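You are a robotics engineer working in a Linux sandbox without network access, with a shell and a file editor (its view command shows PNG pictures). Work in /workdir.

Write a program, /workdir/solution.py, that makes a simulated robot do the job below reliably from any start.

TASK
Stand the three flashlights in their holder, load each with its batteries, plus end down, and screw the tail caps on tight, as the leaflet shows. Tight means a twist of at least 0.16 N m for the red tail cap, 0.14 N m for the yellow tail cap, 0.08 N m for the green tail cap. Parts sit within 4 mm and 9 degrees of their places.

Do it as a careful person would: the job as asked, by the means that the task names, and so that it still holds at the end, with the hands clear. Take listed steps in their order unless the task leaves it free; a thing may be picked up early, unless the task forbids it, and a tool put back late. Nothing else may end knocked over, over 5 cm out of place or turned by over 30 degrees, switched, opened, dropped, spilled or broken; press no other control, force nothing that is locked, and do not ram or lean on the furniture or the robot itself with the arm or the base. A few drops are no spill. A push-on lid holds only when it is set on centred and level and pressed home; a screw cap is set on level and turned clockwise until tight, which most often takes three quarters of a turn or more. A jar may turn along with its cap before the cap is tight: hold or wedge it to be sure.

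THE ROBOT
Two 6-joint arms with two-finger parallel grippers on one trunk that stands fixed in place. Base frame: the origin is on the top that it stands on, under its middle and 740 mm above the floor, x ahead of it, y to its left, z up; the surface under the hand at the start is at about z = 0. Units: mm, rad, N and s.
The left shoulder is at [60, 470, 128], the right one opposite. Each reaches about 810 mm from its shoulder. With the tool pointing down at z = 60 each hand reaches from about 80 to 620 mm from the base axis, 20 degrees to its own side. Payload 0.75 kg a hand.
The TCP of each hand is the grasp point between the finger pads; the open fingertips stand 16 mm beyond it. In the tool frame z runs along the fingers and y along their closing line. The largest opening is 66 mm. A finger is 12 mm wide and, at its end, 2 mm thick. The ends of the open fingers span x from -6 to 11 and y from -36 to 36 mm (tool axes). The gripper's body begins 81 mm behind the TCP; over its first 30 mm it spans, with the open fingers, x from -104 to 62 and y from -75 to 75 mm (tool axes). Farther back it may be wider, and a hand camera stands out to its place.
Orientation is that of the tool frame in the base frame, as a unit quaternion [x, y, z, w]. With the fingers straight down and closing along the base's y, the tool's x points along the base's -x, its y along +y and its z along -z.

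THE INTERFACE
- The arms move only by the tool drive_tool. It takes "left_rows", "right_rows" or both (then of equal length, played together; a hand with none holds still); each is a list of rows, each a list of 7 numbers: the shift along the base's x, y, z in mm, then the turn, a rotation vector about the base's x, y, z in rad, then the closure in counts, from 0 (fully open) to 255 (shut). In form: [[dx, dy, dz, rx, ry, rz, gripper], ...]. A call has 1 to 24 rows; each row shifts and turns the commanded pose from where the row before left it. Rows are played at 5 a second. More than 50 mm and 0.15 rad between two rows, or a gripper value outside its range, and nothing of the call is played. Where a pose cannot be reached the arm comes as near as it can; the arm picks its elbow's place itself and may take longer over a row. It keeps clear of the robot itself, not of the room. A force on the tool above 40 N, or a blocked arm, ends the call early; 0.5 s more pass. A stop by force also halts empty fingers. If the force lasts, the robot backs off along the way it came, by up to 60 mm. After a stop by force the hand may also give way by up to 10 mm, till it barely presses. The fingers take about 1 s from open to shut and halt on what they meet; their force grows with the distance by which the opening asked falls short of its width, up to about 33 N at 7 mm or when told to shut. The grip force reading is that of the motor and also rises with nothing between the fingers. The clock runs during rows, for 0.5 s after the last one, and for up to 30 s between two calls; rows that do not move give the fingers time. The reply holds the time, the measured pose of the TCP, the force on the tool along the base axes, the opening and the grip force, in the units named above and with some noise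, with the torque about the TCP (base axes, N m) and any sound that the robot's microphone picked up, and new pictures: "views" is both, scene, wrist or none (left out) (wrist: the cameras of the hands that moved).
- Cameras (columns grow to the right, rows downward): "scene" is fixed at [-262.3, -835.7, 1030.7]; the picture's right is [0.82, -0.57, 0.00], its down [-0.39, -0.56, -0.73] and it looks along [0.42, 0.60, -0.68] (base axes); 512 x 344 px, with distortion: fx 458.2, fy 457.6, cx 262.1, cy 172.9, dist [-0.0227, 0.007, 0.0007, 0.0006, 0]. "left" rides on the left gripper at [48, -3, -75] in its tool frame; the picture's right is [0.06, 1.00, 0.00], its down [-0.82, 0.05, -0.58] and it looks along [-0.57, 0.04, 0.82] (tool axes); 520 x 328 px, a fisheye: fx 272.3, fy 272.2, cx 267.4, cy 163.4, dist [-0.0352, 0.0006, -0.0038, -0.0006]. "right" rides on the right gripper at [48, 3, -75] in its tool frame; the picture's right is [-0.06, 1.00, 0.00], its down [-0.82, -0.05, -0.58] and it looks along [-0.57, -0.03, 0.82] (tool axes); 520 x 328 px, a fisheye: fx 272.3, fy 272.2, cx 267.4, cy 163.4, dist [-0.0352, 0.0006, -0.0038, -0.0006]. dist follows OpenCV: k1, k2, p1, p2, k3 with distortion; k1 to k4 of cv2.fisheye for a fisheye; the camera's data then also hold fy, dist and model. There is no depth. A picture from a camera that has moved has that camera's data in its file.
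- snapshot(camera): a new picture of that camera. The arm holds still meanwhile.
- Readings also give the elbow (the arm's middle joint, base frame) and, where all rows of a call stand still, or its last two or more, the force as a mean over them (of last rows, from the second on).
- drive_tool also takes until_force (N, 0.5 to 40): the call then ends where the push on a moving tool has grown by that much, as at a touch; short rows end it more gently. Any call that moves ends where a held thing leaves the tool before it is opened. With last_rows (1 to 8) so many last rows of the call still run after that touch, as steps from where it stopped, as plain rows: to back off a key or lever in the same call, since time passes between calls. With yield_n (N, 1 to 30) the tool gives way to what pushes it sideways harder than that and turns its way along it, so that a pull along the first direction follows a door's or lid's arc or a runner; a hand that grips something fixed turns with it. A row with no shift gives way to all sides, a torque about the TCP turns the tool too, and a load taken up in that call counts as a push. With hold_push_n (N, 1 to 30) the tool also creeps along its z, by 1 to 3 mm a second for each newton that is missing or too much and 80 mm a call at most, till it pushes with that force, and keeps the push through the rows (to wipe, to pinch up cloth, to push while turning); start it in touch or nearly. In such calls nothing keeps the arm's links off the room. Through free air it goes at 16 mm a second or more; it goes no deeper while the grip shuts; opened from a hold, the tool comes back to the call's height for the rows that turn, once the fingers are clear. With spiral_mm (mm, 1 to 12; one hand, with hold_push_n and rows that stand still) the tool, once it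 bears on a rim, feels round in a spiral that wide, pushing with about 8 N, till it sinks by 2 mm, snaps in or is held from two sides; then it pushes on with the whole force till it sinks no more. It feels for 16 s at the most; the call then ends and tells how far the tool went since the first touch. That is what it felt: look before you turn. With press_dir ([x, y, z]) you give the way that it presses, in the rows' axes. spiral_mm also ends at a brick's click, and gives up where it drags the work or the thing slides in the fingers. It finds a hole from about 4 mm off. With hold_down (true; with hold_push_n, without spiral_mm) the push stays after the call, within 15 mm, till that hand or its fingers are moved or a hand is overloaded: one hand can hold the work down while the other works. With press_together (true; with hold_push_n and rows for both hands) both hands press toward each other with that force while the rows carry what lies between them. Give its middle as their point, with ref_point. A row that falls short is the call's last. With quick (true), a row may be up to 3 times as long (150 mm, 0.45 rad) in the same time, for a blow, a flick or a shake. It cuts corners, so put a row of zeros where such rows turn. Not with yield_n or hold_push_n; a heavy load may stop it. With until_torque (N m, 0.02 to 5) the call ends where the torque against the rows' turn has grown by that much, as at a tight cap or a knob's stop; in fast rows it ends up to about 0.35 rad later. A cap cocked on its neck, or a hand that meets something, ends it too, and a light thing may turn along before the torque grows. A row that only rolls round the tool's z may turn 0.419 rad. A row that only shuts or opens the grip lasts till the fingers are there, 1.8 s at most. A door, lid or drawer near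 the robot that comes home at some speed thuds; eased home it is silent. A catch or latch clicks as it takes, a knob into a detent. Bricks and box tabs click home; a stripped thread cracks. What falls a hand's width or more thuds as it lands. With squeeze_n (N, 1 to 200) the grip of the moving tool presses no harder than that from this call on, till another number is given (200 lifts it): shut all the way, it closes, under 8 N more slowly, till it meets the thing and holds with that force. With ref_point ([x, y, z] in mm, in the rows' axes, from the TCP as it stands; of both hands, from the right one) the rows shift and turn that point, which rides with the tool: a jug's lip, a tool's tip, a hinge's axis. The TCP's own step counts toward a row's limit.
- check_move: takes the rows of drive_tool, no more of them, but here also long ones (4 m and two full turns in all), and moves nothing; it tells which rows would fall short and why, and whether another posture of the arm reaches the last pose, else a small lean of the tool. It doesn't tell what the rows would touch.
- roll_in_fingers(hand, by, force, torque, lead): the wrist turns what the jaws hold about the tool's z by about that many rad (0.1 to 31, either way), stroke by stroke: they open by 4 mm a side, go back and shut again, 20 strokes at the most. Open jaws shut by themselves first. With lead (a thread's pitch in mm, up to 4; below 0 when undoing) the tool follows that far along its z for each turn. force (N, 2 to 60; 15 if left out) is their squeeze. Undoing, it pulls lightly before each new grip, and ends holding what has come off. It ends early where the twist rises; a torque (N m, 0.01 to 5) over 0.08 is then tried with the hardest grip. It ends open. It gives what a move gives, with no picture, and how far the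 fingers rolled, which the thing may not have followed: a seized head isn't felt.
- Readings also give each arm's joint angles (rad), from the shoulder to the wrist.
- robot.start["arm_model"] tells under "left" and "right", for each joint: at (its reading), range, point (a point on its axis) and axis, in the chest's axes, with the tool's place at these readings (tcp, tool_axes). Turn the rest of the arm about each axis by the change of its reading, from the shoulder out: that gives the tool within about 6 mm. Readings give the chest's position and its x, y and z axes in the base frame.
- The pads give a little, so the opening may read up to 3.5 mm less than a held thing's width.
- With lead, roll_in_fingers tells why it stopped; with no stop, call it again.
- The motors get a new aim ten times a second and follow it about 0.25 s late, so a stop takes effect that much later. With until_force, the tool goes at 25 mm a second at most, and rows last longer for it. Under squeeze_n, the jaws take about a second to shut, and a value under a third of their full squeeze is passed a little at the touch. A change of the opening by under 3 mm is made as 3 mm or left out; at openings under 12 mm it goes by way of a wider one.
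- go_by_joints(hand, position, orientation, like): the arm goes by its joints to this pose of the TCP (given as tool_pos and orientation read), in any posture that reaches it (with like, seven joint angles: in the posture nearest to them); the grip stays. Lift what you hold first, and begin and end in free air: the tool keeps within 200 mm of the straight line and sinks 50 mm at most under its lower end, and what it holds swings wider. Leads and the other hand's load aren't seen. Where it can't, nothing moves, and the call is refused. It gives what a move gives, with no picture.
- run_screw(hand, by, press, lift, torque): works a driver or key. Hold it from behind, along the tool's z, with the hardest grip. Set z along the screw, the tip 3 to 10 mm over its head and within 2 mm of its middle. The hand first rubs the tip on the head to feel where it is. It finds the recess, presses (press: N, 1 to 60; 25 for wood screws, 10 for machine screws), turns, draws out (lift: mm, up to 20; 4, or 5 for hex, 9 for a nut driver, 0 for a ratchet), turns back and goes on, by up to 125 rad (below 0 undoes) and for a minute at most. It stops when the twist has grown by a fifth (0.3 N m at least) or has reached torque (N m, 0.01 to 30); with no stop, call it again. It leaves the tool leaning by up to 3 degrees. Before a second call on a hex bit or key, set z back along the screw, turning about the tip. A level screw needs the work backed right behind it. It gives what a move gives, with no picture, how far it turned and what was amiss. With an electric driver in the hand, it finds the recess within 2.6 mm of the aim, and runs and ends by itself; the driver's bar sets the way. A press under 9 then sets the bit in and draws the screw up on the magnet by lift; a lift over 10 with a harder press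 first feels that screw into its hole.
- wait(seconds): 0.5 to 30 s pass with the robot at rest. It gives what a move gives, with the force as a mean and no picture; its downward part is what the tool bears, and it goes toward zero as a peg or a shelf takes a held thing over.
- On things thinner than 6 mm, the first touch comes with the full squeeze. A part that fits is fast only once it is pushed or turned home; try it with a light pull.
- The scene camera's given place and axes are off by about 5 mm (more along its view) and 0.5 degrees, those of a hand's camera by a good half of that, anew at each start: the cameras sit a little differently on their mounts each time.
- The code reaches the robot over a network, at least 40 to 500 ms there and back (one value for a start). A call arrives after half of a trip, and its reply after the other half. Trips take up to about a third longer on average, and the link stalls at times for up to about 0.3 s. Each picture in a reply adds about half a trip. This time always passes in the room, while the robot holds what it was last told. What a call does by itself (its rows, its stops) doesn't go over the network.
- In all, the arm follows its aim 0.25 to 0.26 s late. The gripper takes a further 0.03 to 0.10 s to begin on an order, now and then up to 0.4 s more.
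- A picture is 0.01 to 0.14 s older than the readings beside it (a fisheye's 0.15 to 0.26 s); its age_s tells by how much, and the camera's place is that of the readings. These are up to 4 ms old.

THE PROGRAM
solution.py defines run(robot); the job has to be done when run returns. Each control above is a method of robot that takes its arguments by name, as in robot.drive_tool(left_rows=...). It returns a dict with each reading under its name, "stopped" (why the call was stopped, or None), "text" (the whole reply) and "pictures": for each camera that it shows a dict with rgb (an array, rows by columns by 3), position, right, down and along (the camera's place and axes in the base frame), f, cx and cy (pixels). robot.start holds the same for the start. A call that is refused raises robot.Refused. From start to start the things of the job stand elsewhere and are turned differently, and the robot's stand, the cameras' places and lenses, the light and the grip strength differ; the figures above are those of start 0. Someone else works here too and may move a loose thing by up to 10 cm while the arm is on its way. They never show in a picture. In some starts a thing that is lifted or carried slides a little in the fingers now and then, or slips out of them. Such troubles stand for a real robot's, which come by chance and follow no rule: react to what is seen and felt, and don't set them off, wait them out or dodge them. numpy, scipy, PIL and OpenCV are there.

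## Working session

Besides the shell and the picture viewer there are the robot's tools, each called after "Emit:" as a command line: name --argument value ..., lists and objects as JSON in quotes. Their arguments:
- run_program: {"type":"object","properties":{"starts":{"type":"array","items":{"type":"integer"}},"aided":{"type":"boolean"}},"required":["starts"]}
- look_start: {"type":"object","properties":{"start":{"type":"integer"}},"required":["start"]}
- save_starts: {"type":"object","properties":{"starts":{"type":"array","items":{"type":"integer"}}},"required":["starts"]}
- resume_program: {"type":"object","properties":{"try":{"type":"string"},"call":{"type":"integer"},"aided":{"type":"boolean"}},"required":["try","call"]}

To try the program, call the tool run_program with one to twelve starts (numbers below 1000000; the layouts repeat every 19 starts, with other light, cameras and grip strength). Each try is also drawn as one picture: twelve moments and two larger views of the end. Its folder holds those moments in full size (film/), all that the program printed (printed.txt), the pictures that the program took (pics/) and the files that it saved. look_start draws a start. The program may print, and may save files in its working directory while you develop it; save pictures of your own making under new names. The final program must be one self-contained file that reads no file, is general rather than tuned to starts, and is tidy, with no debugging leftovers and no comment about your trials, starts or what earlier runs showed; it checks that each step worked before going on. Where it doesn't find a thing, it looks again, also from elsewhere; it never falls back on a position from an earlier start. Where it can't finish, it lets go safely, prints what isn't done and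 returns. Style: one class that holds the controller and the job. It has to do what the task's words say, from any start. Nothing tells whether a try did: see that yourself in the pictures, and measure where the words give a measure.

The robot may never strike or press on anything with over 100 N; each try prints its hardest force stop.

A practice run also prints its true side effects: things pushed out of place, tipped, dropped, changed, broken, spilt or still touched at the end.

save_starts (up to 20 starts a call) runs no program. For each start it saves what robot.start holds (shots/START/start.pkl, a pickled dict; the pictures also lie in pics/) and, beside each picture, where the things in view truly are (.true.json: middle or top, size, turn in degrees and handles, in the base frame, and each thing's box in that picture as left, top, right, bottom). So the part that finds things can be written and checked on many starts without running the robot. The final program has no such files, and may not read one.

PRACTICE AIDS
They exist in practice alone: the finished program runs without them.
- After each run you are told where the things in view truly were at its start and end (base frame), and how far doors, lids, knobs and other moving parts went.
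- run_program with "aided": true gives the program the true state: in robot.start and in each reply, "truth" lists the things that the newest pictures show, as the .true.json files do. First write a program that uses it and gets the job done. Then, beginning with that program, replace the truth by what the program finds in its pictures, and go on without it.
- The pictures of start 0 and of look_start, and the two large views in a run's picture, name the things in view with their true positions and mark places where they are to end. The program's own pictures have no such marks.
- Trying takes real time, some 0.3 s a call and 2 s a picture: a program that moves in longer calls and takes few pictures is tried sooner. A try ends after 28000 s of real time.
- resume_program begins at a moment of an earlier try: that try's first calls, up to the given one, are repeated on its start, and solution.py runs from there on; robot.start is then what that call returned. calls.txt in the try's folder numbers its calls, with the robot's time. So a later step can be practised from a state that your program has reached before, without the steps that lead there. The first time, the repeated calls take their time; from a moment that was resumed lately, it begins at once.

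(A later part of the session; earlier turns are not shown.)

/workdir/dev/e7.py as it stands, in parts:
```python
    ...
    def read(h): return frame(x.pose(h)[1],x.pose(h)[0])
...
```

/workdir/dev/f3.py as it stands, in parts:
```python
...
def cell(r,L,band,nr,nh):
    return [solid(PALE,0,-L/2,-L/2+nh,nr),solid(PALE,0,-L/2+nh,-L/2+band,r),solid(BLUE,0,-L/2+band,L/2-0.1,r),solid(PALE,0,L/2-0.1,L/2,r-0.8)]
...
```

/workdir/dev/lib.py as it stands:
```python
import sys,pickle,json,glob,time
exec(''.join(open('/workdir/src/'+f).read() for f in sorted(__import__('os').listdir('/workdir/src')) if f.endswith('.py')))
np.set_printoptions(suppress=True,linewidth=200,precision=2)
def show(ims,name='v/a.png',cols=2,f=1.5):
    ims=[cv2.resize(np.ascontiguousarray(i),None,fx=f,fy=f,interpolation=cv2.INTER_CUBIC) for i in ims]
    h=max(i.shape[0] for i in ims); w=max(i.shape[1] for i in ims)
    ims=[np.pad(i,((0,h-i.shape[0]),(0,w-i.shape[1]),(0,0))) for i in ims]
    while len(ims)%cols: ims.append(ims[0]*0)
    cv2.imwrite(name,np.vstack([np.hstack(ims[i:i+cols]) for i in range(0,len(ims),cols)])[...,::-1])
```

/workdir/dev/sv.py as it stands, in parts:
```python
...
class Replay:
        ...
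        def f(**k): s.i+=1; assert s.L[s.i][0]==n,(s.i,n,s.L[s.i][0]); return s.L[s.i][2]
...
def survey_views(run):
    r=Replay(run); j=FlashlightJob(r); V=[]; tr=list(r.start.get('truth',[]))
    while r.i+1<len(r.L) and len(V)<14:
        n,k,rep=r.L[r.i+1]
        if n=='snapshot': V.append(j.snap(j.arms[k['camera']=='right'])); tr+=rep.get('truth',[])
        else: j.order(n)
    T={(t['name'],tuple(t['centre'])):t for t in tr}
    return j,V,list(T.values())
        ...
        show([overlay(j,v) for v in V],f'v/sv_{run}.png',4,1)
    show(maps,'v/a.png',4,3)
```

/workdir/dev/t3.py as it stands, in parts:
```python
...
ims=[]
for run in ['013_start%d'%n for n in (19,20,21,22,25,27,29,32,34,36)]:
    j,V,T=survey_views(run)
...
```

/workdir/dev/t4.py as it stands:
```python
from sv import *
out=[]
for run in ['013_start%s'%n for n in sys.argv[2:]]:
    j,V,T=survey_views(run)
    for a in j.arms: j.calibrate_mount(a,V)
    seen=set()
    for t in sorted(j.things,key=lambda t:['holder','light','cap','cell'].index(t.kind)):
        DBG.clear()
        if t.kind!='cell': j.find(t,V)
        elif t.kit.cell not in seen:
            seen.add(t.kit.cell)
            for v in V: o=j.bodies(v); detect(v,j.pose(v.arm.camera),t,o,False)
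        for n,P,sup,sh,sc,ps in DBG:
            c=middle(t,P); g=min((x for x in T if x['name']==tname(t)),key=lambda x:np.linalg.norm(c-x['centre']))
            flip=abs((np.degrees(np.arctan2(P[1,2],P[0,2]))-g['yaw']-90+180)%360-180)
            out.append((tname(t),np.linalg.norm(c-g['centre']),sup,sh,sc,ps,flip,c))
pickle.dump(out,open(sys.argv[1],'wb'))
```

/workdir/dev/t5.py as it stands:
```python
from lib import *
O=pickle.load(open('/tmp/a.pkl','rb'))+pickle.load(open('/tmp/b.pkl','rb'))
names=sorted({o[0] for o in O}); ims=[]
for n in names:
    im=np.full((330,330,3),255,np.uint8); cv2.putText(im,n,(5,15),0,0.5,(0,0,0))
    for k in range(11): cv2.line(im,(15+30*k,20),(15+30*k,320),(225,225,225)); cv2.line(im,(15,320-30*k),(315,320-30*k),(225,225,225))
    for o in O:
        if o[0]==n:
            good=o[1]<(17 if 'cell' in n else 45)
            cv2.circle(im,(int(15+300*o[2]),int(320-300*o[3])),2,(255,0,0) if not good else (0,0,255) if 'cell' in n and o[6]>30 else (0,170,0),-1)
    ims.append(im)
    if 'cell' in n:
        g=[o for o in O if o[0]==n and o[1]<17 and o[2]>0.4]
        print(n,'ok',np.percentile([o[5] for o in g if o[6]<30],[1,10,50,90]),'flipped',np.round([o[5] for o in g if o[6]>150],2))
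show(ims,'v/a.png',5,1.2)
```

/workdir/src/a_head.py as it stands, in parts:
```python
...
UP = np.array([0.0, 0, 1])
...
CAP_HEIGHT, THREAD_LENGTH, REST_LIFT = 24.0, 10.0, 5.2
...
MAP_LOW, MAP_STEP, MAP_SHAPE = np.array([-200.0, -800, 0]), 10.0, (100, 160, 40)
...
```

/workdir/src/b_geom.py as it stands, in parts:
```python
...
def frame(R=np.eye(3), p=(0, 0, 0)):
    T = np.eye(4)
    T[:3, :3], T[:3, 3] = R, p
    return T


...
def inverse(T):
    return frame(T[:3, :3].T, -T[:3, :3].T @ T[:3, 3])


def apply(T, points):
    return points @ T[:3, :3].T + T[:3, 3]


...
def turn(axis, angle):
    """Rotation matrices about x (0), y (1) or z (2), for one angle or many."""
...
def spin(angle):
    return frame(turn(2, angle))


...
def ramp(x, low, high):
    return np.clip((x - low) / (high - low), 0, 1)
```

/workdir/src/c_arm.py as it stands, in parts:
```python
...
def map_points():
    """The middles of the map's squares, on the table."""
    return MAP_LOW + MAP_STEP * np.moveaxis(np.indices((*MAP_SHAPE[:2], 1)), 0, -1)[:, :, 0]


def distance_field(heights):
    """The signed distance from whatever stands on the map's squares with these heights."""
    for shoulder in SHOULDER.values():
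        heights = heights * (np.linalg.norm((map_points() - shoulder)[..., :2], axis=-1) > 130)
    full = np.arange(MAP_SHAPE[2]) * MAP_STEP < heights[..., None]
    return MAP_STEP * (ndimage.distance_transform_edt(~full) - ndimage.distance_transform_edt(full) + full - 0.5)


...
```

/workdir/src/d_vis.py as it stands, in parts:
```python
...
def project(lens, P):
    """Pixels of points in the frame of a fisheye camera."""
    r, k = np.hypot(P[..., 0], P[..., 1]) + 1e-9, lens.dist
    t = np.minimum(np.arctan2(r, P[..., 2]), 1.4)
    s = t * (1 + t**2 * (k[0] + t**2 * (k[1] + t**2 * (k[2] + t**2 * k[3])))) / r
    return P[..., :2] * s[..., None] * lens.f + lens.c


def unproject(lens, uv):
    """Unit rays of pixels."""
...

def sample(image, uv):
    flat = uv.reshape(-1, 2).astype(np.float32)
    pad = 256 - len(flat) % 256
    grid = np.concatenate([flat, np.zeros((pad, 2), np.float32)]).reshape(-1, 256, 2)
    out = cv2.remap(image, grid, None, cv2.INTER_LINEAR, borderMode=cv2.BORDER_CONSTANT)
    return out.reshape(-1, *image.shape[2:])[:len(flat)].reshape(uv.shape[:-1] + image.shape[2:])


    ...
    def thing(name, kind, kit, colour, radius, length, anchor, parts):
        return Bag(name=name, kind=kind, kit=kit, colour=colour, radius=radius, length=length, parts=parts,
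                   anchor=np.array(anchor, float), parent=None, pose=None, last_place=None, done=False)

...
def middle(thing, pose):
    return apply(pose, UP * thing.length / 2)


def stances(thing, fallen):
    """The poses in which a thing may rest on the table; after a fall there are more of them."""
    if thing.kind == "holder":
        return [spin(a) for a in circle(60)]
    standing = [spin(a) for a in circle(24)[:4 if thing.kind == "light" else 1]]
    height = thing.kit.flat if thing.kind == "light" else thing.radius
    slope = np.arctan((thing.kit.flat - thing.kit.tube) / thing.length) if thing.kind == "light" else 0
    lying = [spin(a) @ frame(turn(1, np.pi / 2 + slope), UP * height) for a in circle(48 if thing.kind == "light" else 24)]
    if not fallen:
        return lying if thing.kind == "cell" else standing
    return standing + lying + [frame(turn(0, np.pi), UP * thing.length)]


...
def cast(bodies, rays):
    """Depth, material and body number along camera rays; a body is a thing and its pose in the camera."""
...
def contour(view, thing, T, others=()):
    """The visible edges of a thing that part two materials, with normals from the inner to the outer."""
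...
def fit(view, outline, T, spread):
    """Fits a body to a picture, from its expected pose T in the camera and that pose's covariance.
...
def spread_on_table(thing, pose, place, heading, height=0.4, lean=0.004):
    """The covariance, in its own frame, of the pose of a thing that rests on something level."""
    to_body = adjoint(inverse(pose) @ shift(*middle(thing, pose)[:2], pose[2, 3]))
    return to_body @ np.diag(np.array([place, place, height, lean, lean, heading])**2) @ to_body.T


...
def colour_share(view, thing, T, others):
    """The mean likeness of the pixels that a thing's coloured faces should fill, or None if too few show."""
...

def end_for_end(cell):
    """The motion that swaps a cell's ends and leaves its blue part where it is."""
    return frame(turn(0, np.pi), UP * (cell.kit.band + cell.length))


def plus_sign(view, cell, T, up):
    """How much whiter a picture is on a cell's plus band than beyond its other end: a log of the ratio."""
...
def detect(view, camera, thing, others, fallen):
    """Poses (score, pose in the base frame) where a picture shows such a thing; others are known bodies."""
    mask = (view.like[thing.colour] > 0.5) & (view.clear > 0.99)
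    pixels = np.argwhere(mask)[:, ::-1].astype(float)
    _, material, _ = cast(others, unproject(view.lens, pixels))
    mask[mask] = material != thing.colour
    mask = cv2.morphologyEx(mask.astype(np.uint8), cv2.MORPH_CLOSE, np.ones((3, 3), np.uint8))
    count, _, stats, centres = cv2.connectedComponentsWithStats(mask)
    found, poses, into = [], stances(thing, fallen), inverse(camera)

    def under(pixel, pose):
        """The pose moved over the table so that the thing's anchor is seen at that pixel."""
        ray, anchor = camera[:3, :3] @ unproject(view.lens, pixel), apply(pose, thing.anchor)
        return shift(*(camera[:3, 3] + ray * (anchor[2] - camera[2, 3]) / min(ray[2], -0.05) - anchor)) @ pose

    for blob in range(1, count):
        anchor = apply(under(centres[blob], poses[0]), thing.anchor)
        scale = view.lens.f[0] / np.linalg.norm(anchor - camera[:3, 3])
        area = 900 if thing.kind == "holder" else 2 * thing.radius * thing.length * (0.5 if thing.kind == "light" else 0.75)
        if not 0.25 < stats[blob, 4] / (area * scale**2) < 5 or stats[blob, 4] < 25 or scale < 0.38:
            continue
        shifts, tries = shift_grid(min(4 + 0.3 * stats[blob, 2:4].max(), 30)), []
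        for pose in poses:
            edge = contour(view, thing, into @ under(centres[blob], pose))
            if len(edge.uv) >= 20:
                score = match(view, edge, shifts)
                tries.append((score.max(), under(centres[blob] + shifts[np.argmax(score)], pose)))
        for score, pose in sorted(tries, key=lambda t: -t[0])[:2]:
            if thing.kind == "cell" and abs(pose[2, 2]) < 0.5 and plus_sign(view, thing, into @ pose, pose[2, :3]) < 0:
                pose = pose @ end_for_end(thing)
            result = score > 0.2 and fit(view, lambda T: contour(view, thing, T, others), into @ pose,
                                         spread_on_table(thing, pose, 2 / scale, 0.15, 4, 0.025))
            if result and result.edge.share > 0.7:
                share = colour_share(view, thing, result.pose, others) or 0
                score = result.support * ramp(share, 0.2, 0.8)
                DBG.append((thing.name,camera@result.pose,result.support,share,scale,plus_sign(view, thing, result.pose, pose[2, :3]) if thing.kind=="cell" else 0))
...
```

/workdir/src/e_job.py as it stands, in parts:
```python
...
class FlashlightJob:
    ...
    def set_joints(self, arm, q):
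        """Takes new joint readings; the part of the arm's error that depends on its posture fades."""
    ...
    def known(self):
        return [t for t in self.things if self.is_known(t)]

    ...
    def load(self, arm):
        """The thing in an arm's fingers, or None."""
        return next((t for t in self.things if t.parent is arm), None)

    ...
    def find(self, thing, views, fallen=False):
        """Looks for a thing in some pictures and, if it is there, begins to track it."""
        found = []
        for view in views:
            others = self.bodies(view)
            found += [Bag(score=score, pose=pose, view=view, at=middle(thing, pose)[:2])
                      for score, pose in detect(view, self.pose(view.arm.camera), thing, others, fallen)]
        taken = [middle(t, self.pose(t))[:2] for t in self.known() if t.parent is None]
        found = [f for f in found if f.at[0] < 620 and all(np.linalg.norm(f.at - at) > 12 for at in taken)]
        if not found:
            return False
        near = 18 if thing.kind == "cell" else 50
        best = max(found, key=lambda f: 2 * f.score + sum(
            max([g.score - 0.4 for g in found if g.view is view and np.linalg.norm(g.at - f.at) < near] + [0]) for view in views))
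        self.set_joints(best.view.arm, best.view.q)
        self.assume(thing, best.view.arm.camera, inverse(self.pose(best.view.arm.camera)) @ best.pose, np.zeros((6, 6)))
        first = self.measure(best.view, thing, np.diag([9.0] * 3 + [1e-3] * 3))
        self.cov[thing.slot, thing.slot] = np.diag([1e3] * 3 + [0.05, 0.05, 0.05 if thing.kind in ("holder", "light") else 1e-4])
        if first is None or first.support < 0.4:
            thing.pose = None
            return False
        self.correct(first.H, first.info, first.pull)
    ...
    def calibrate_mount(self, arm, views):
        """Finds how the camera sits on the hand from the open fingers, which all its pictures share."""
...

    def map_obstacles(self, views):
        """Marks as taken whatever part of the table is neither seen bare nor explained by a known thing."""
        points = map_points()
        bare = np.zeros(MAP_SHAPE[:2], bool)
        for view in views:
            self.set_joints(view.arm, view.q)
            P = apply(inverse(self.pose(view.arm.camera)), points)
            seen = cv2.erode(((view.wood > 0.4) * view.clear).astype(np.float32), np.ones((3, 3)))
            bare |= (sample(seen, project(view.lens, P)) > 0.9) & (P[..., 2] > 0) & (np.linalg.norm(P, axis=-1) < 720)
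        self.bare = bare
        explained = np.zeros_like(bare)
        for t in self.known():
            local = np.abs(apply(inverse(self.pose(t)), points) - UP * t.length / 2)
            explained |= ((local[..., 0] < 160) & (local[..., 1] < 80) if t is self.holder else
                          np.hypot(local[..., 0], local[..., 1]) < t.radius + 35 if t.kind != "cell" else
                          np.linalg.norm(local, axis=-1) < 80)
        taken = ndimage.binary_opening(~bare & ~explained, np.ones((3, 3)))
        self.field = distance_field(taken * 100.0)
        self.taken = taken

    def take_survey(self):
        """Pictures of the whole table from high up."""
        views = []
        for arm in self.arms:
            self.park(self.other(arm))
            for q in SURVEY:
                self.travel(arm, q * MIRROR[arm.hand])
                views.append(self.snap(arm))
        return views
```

View /workdir/v/a.png

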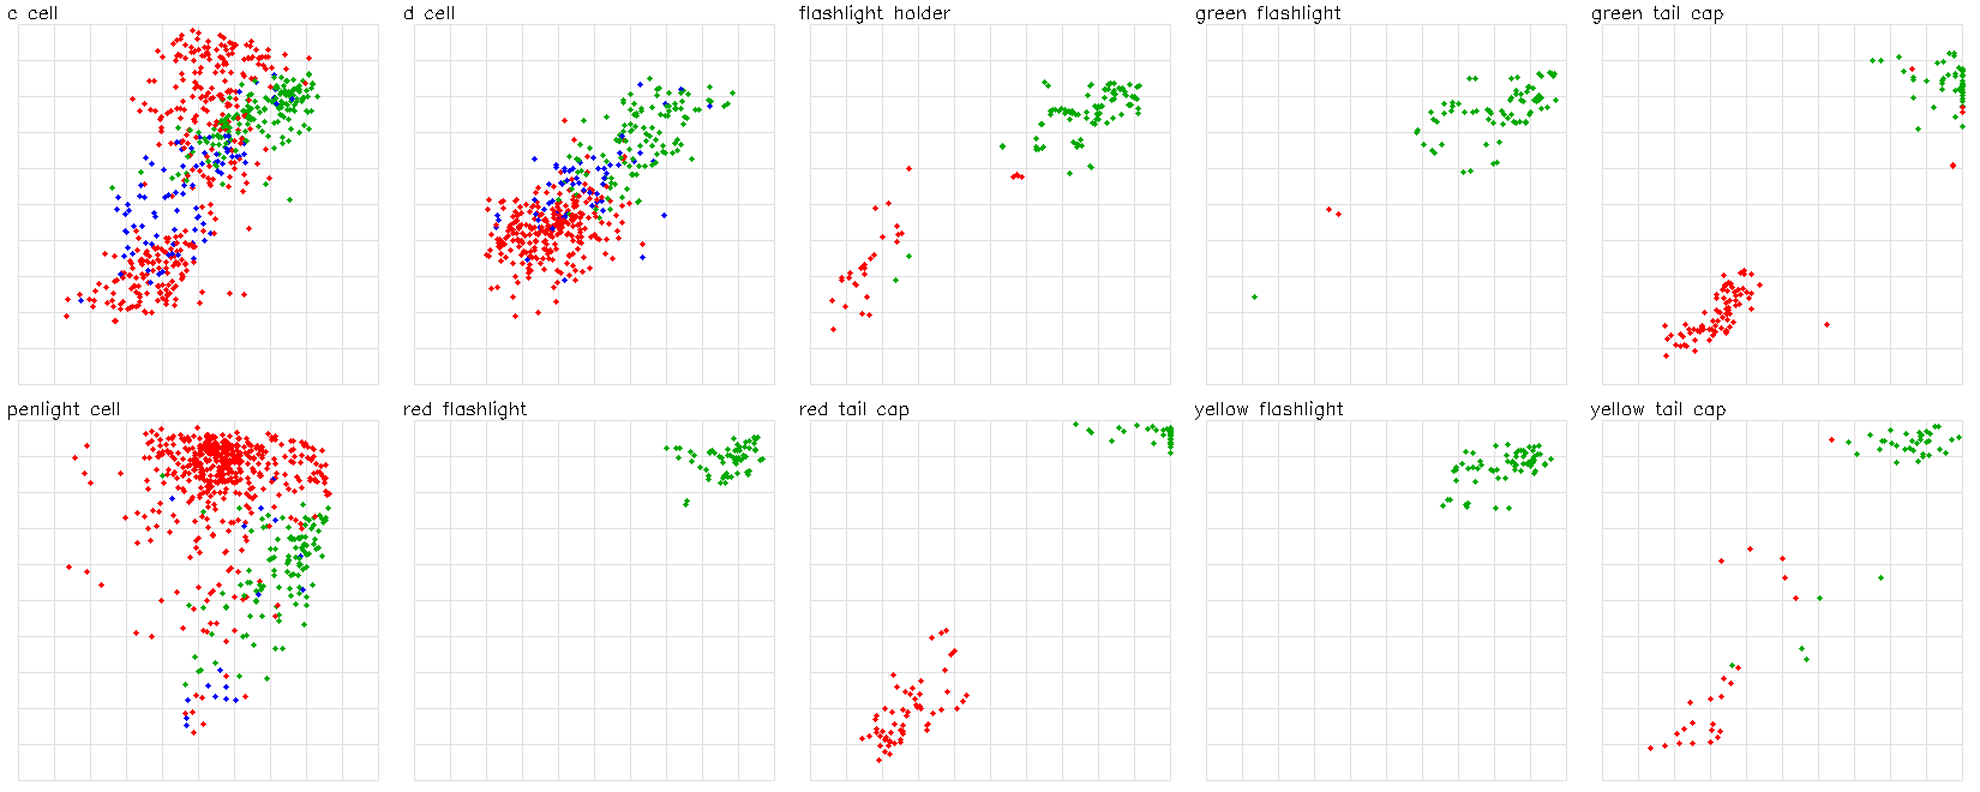

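```bash
cd /workdir && python - <<'E'
s=open('src/d_vis.py').read()
s=s.replace("count, _, stats, centres = cv2","count, labels, stats, centres = cv2")
i=s.index('        for score, pose in sorted(tries')
s=s[:i]+'''        rays = unproject(view.lens, np.argwhere(labels == blob)[:, ::-1].astype(float))
        for score, pose in sorted(tries, key=lambda t: -t[0])[:3]:
            result = score > 0.2 and fit(view, lambda T: contour(view, thing, T, others), into @ pose,
                                         spread_on_table(thing, pose, 2 / scale, 0.15, 3, 0.02))
            if result and result.edge.share > 0.7:
                share = colour_share(view, thing, result.pose, others) or 0
                covered = (cast([(thing, result.pose)], rays)[1] == thing.colour).mean()
                score = result.support * ramp(share, 0.2, 0.7) * ramp(covered, 0.5, 0.9) * polarity(pose, result.pose)
                DBG.append((thing.name,camera@result.pose,result.support* ramp(share, 0.2, 0.7)* polarity(pose, result.pose),covered,scale,0))
                if score > 0.45:
                    found.append((score + 0.05 * min(scale, 1), camera @ result.pose))
    return found
DBG=[]
'''
s=s.replace('''    for blob in range(1, count):
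''','''    def polarity(stance, T):
        lying_cell = thing.kind == "cell" and abs(stance[2, 2]) < 0.5
        return ramp(plus_sign(view, thing, T, stance[2, :3]), -0.1, 0.2) if lying_cell else 1

    for blob in range(1, count):
''')
s=s.replace('''                tries.append((score.max(), under(centres[blob] + shifts[np.argmax(score)], pose)))''',
'''                pose = under(centres[blob] + shifts[np.argmax(score)], pose)
                tries.append((score.max() * polarity(pose, into @ pose), pose))''')
s=s.replace('''    lying = [spin(a) @ frame(turn(1, np.pi / 2 + slope), UP * height)''','''    lying = [spin(a) @ frame(turn(1, np.pi / 2 + slope), UP * (height + (0 if fallen else REST_LIFT)))''')
s=s.replace('''def end_for_end(cell):
    """The motion that swaps a cell's ends and leaves its blue part where it is."""
    return frame(turn(0, np.pi), UP * (cell.kit.band + cell.length))


''','')
open('src/d_vis.py','w').write(s)
E
(python dev/t4.py /tmp/a.pkl 19 20 21 22 25 & python dev/t4.py /tmp/b.pkl 27 29 32 34 36; wait); cat >> dev/t5.py <<'E'
for o in O:
    if o[1]>45 and o[2]*ramp(o[3],0.5,0.9)>0.45: print(o[0],round(o[2],2),round(o[3],2),round(o[4],2),o[7].round())
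E
python dev/t5.py | tail -40
```

```text
penlight cell 0.62 0.84 0.59 [ 246. -321.   12.]
penlight cell 0.63 0.84 0.59 [ 247. -321.   12.]
penlight cell 0.65 0.84 0.59 [ 247. -321.   14.]
penlight cell 0.67 0.89 0.56 [ 266. -371.   12.]
penlight cell 0.6 0.9 0.56 [ 267. -371.   13.]
penlight cell 0.57 0.94 0.53 [ 286. -422.   11.]
penlight cell 0.59 0.94 0.53 [ 286. -421.   12.]
penlight cell 0.55 0.92 0.53 [ 286. -421.   13.]
c cell 0.67 0.77 0.48 [249.  57.  20.]
c cell 0.58 0.83 0.44 [222.   4.  19.]
penlight cell 0.86 0.99 0.48 [ 296. -477.   13.]
penlight cell 0.81 0.98 0.48 [ 296. -477.   12.]
penlight cell 0.77 1.0 0.45 [ 295. -531.   13.]
penlight cell 0.61 0.87 0.59 [ 290. -577.   12.]
penlight cell 0.55 0.89 0.59 [ 290. -576.   13.]
penlight cell 0.61 0.87 0.59 [ 291. -577.   13.]
penlight cell 0.78 0.76 0.63 [ 294. -524.   13.]
penlight cell 0.84 0.76 0.63 [ 294. -524.   14.]
penlight cell 0.79 0.76 0.63 [ 294. -524.   13.]
penlight cell 0.82 0.82 0.6 [ 293. -576.   16.]
penlight cell 0.81 0.82 0.6 [ 293. -576.   16.]
penlight cell 0.8 0.83 0.6 [ 293. -576.   15.]
penlight cell 0.69 0.79 0.59 [ 288. -573.   12.]
penlight cell 0.69 0.79 0.59 [ 288. -573.   12.]
c cell 0.47 0.99 0.66 [280. 173.  15.]
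c cell 0.46 1.0 0.66 [279. 173.  15.]
c cell 0.61 0.81 0.59 [260. 240.  18.]
c cell 0.54 0.85 0.56 [257. 177.  17.]
penlight cell 0.54 1.0 0.45 [ 232. -120.   12.]
penlight cell 0.65 0.99 0.45 [ 229. -124.   11.]
penlight cell 0.69 0.99 0.45 [ 230. -125.   11.]
penlight cell 0.58 0.89 0.45 [ 228. -118.   12.]
penlight cell 0.48 0.9 0.42 [ 235. -178.   11.]
penlight cell 0.48 0.98 0.42 [ 235. -178.   11.]
penlight cell 0.79 0.75 0.42 [ 243. -146.   12.]
penlight cell 0.84 0.79 0.42 [ 242. -148.   13.]
penlight cell 0.82 0.8 0.42 [ 244. -142.   13.]
penlight cell 0.77 0.82 0.39 [237. -91.  13.]
penlight cell 0.7 0.82 0.39 [236. -94.  13.]
penlight cell 0.77 0.82 0.39 [238. -90.  13.]
```

View /workdir/v/a.png

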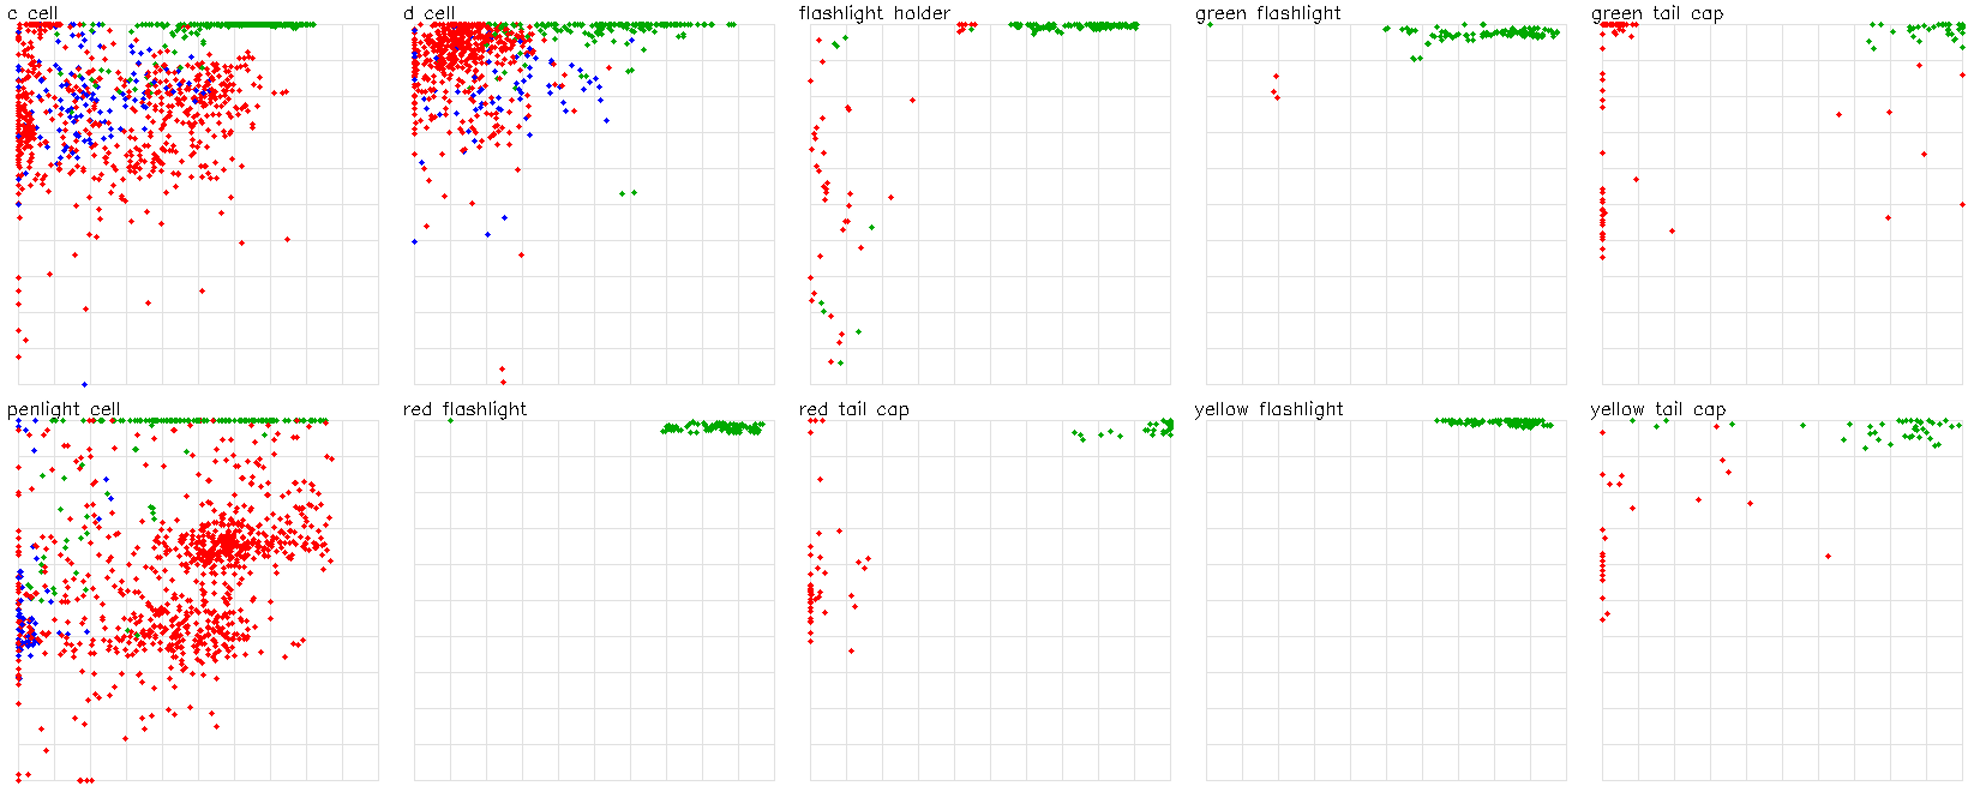

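```bash
cd /workdir && python - <<'E'
s=open('src/d_vis.py').read()
s=s.replace("ramp(covered, 0.5, 0.9)","ramp(covered, 0.75, 0.96)").replace("if score > 0.45:","if score > 0.35:")
s=''.join(l for l in s.splitlines(True) if 'DBG' not in l)
open('src/d_vis.py','w').write(s)
s=open('src/e_job.py').read()
s=s.replace('''        taken = [middle(t, self.pose(t))[:2] for t in self.known() if t.parent is None]
        found = [f for f in found if f.at[0] < 620 and all(np.linalg.norm(f.at - at) > 12 for at in taken)]
''','''        for t in self.known():
            if t.parent is None and t is not self.holder and thing is not self.holder:
                found = [f for f in found if np.linalg.norm(f.at - middle(t, t.pose)[:2]) > t.radius + thing.radius - 4]
        found = [f for f in found if f.at[0] < 620]
''').replace("g.score - 0.4","g.score - 0.25")
open('src/e_job.py','w').write(s)
E
sed -i "s#show(maps,'v/a.png',4,3)#show(maps,'v/m%s.png'%sys.argv[1][-2:],3,3)#" dev/sv.py
(python dev/sv.py 013_start{19,20,21,22,25} > /tmp/a.txt &  python dev/sv.py 013_start{27,29,32,34,36} > /tmp/b.txt; wait); cat /tmp/a.txt /tmp/b.txt | grep -v array; python -c "
import cv2,numpy as np
cv2.imwrite('v/a.png',np.vstack([cv2.imread('v/m19.png'),cv2.imread('v/m27.png')]))"
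```

```text
  err [5 5 4 5 4 5 5 4 4 4 4 4 4 4] res [0.6 1.2 0.4 0.5 0.3 0.9 0.9 0.4 0.5 0.8 0.9 1.4 0.2 0.1] yaw [ 0  0  0  0 -1  0 -1  0  0  0  0]
  err [5 5 3 3 3 5 5 6 6 7 5 8 3 3] res [1.5 2.1 1.1 0.7 0.4 1.3 1.2 0.7 1.  0.8 0.8 0.8 0.4 1.2] yaw [ 0  0 -1  0  0 -1  0 -1  1  0  0]
  err [3 2 5 5 4 4 3 3 4 4 2 4 4 5] res [1.2 1.5 2.  2.2 2.  2.2 0.3 1.4 1.9 2.2 1.5 2.2 0.3 1.8] yaw [ 0 -1  1  1  1 -1  0 -1 -3  0  0]
  err [4 5 3 3 3 2 7 6 6 7 3 3 3 2] res [0.5 0.8 1.  1.4 2.5 1.2 2.5 1.5 0.9 2.1 0.3 1.8 1.2 1.1] yaw [ 0  0  0  3 -1 -1 -2 -1 -5  0  0]
  err [2 4 2 1 2 4 3 3 4 3 2 3 3 2] res [0.2 1.1 1.2 1.  0.4 1.4 1.6 0.8 2.  0.5 1.3 0.6 1.5 1.8] yaw [ 0  0  0  0  0  0  0  2 -1  1  0]
  err [5 7 4 1 1 3 8 5 4 6 5 6 1 2] res [1.5 1.  0.4 0.8 0.4 1.1 1.1 1.1 0.9 0.9 1.1 0.3 1.1 1.3] yaw [ 0  0  0  1  1  0  0 -1 -1  1  2]
  err [9 7 8 9 9 9 8 8 8 9 8 8 8 8] res [1.4 1.2 0.6 2.2 2.  0.9 0.3 0.6 0.7 0.7 0.6 1.3 0.6 1.1] yaw [ 1  0 -1  0  1  0  0  0  1 -1  0]
  err [2 5 4 3 3 3 2 5 4 7 7 4 4 5] res [1.3 0.8 0.9 1.1 0.8 1.  1.3 0.6 0.1 1.7 0.7 1.  0.3 0.1] yaw [-1 -1 -1 -1 -1 -1 -3  0  1  0 -1]
  err [3 3 2 1 2 1 3 4 2 3 1 4 1 1] res [1.1 2.3 0.4 1.6 2.1 1.1 1.6 2.8 0.1 1.3 1.5 1.5 1.1 1.8] yaw [ 0  0 -1 -1 -1  0  0  0 -2 -1 -1]
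  err [5 6 4 5 5 3 7 6 5 6 5 6 3 4] res [0.7 2.  0.6 2.3 3.3 1.5 2.5 1.9 1.4 0.9 1.4 1.9 1.5 1.4] yaw [ 0  0 -1  0  0 -1 -1 -1  0  0 -1]
```

View /workdir/v/a.png

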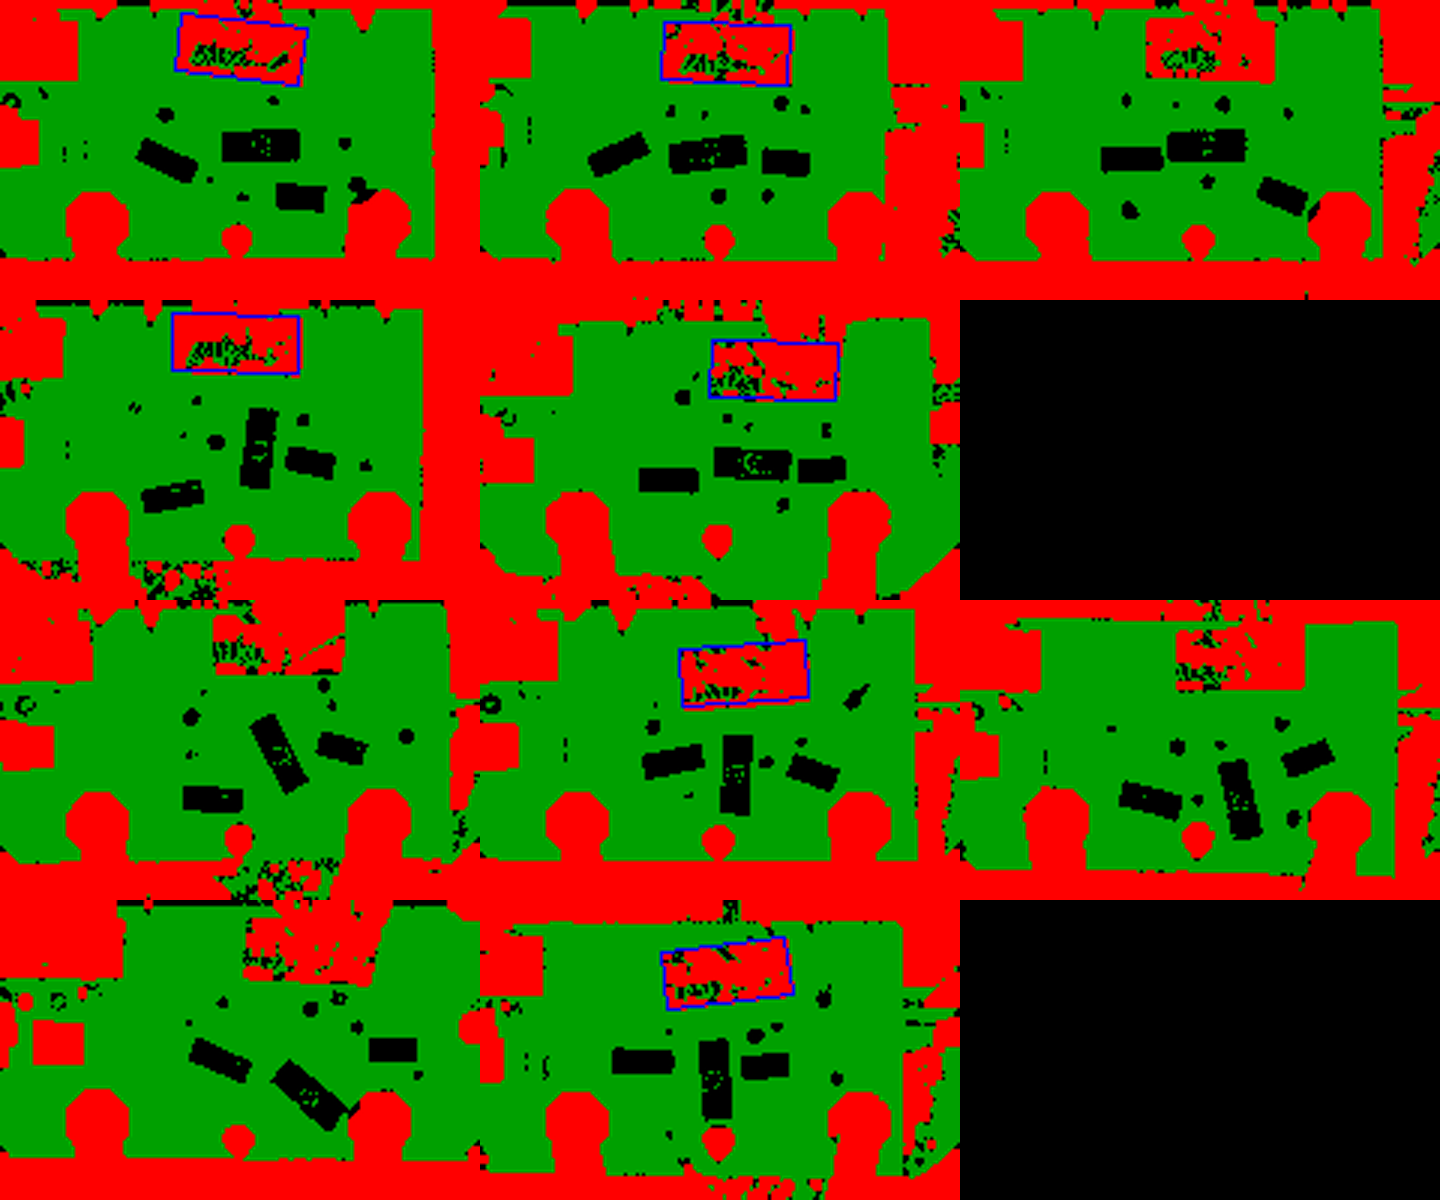

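```bash
cd /workdir && cat > dev/t6.py <<'E'
from sv import *
import os
maps=[]
for run in ['013_start%d'%n for n in (19,20,21,22,25,27,29,32,34,36)]:
    j,V,T=survey_views(run); f=f'/tmp/st_{run}.pkl'
    if not os.path.exists(f):
        for a in j.arms: j.calibrate_mount(a,V)
        for t in sorted(j.things,key=lambda t:['holder','light','cap','cell'].index(t.kind)): j.find(t,V)
        pickle.dump((j.cov,[t.pose for t in j.things],[(a.q,a.error,a.camera.pose) for a in j.arms]),open(f,'wb'))
    j.cov,P,A=pickle.load(open(f,'rb'))
    for t,p in zip(j.things,P): t.pose=p
    for a,x in zip(j.arms,A): a.q,a.error,a.camera.pose=x
    j.map_obstacles(V); H=j.heights
    im=np.stack([(H>0)*(100+H*0.55),j.bare*160,j.bare*0],-1).astype(np.uint8)[::-1,::-1].copy()
    for t in T:
        if not any(w in t['name'] for w in ('cell','cap','rest','holder')) and not t['name'].endswith('flashlight'):
            pts=np.array(t['centre'][:2])+np.array([(-1,-1),(1,-1),(1,1),(-1,1)])*np.array(t['size'][:2])/2@turn(2,np.radians(t['yaw']))[:2,:2].T
            cv2.polylines(im,[np.array([(159-(p[1]+800)/10,99-(p[0]+200)/10) for p in pts]).round().astype(np.int32)],True,(0,0,255))
    maps.append(im)
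show(maps,'v/a.png',4,3)
print({(t['name'],tuple(t['size'])) for t in T})
E
python - <<'E'
s=open('src/e_job.py').read()
i=s.index('    def map_obstacles'); k=s.index('    def take_survey')
s=s[:i]+'''    def map_obstacles(self, views):
        """Marks as taken whatever part of the table is neither seen bare nor explained by a known thing."""
        points, self.bare = map_points(), np.zeros(MAP_SHAPE[:2], bool)
        for view in views:
            self.set_joints(view.arm, view.q)
            P = apply(inverse(self.pose(view.arm.camera)), points)
            self.bare |= (sample(bare_table(view), project(view.lens, P)) > 0.9) & (np.linalg.norm(P, axis=-1) < 720)
        taken = ~self.bare
        for t in self.known():
            d = np.abs(apply(inverse(self.pose(t)), points) - UP * t.length / 2)
            taken &= ((d[..., 0] > 165) | (d[..., 1] > 85) if t is self.holder else np.linalg.norm(d, axis=-1) > 85
                      if t.kind == "cell" else np.hypot(d[..., 0], d[..., 1]) > t.radius + 45)
        taken = ndimage.binary_closing(ndimage.binary_opening(taken, np.ones((2, 2))), np.ones((5, 5)))
        depth = np.cumsum(taken & (points[..., 0] > 400), axis=0) * MAP_STEP
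        self.heights = taken * np.clip(50 + 2.2 * depth, 100, 280)
        self.field = distance_field(self.heights)

'''+s[k:]
open('src/e_job.py','w').write(s)
s=open('src/d_vis.py').read()
s=s.replace('''def sample(image, uv):''','''def bare_table(view):
    """The pixels well inside a stretch of smooth wood."""
    grey = np.log(cv2.GaussianBlur(view.rgb.sum(2), (0, 0), 0.8) + 30)
    smooth = np.hypot(*np.gradient(grey)) < 0.06
    return cv2.erode(((view.wood > 0.4) * smooth * view.clear).astype(np.float32), np.ones((9, 9)))


def sample(image, uv):''')
open('src/d_vis.py','w').write(s)
E
python dev/t6.py
```

```text
{('penlight cell', (14.0, 14.0, 50.0)), ('red flashlight', (52.0, 60.0, 168.0)), ('red tail cap', (49.0, 49.0, 24.0)), ('door plate', (150.0, 3.0, 76.0)), ('yellow tail cap', (41.0, 41.0, 24.0)), ('battery rest', (198.0, 76.0, 8.0)), ('c cell', (26.0, 26.0, 50.0)), ('battery rest', (155.0, 76.0, 8.0)), ('flashlight leaflet', (420.0, 193.0, 265.0)), ('flashlight holder', (260.0, 100.0, 28.0)), ('green tail cap', (30.0, 30.0, 24.0)), ('green flashlight', (30.0, 35.0, 147.0)), ('side plate', (130.0, 3.0, 76.0)), ('d cell', (33.0, 33.0, 61.0)), ('yellow flashlight', (44.0, 51.0, 196.0))}
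```

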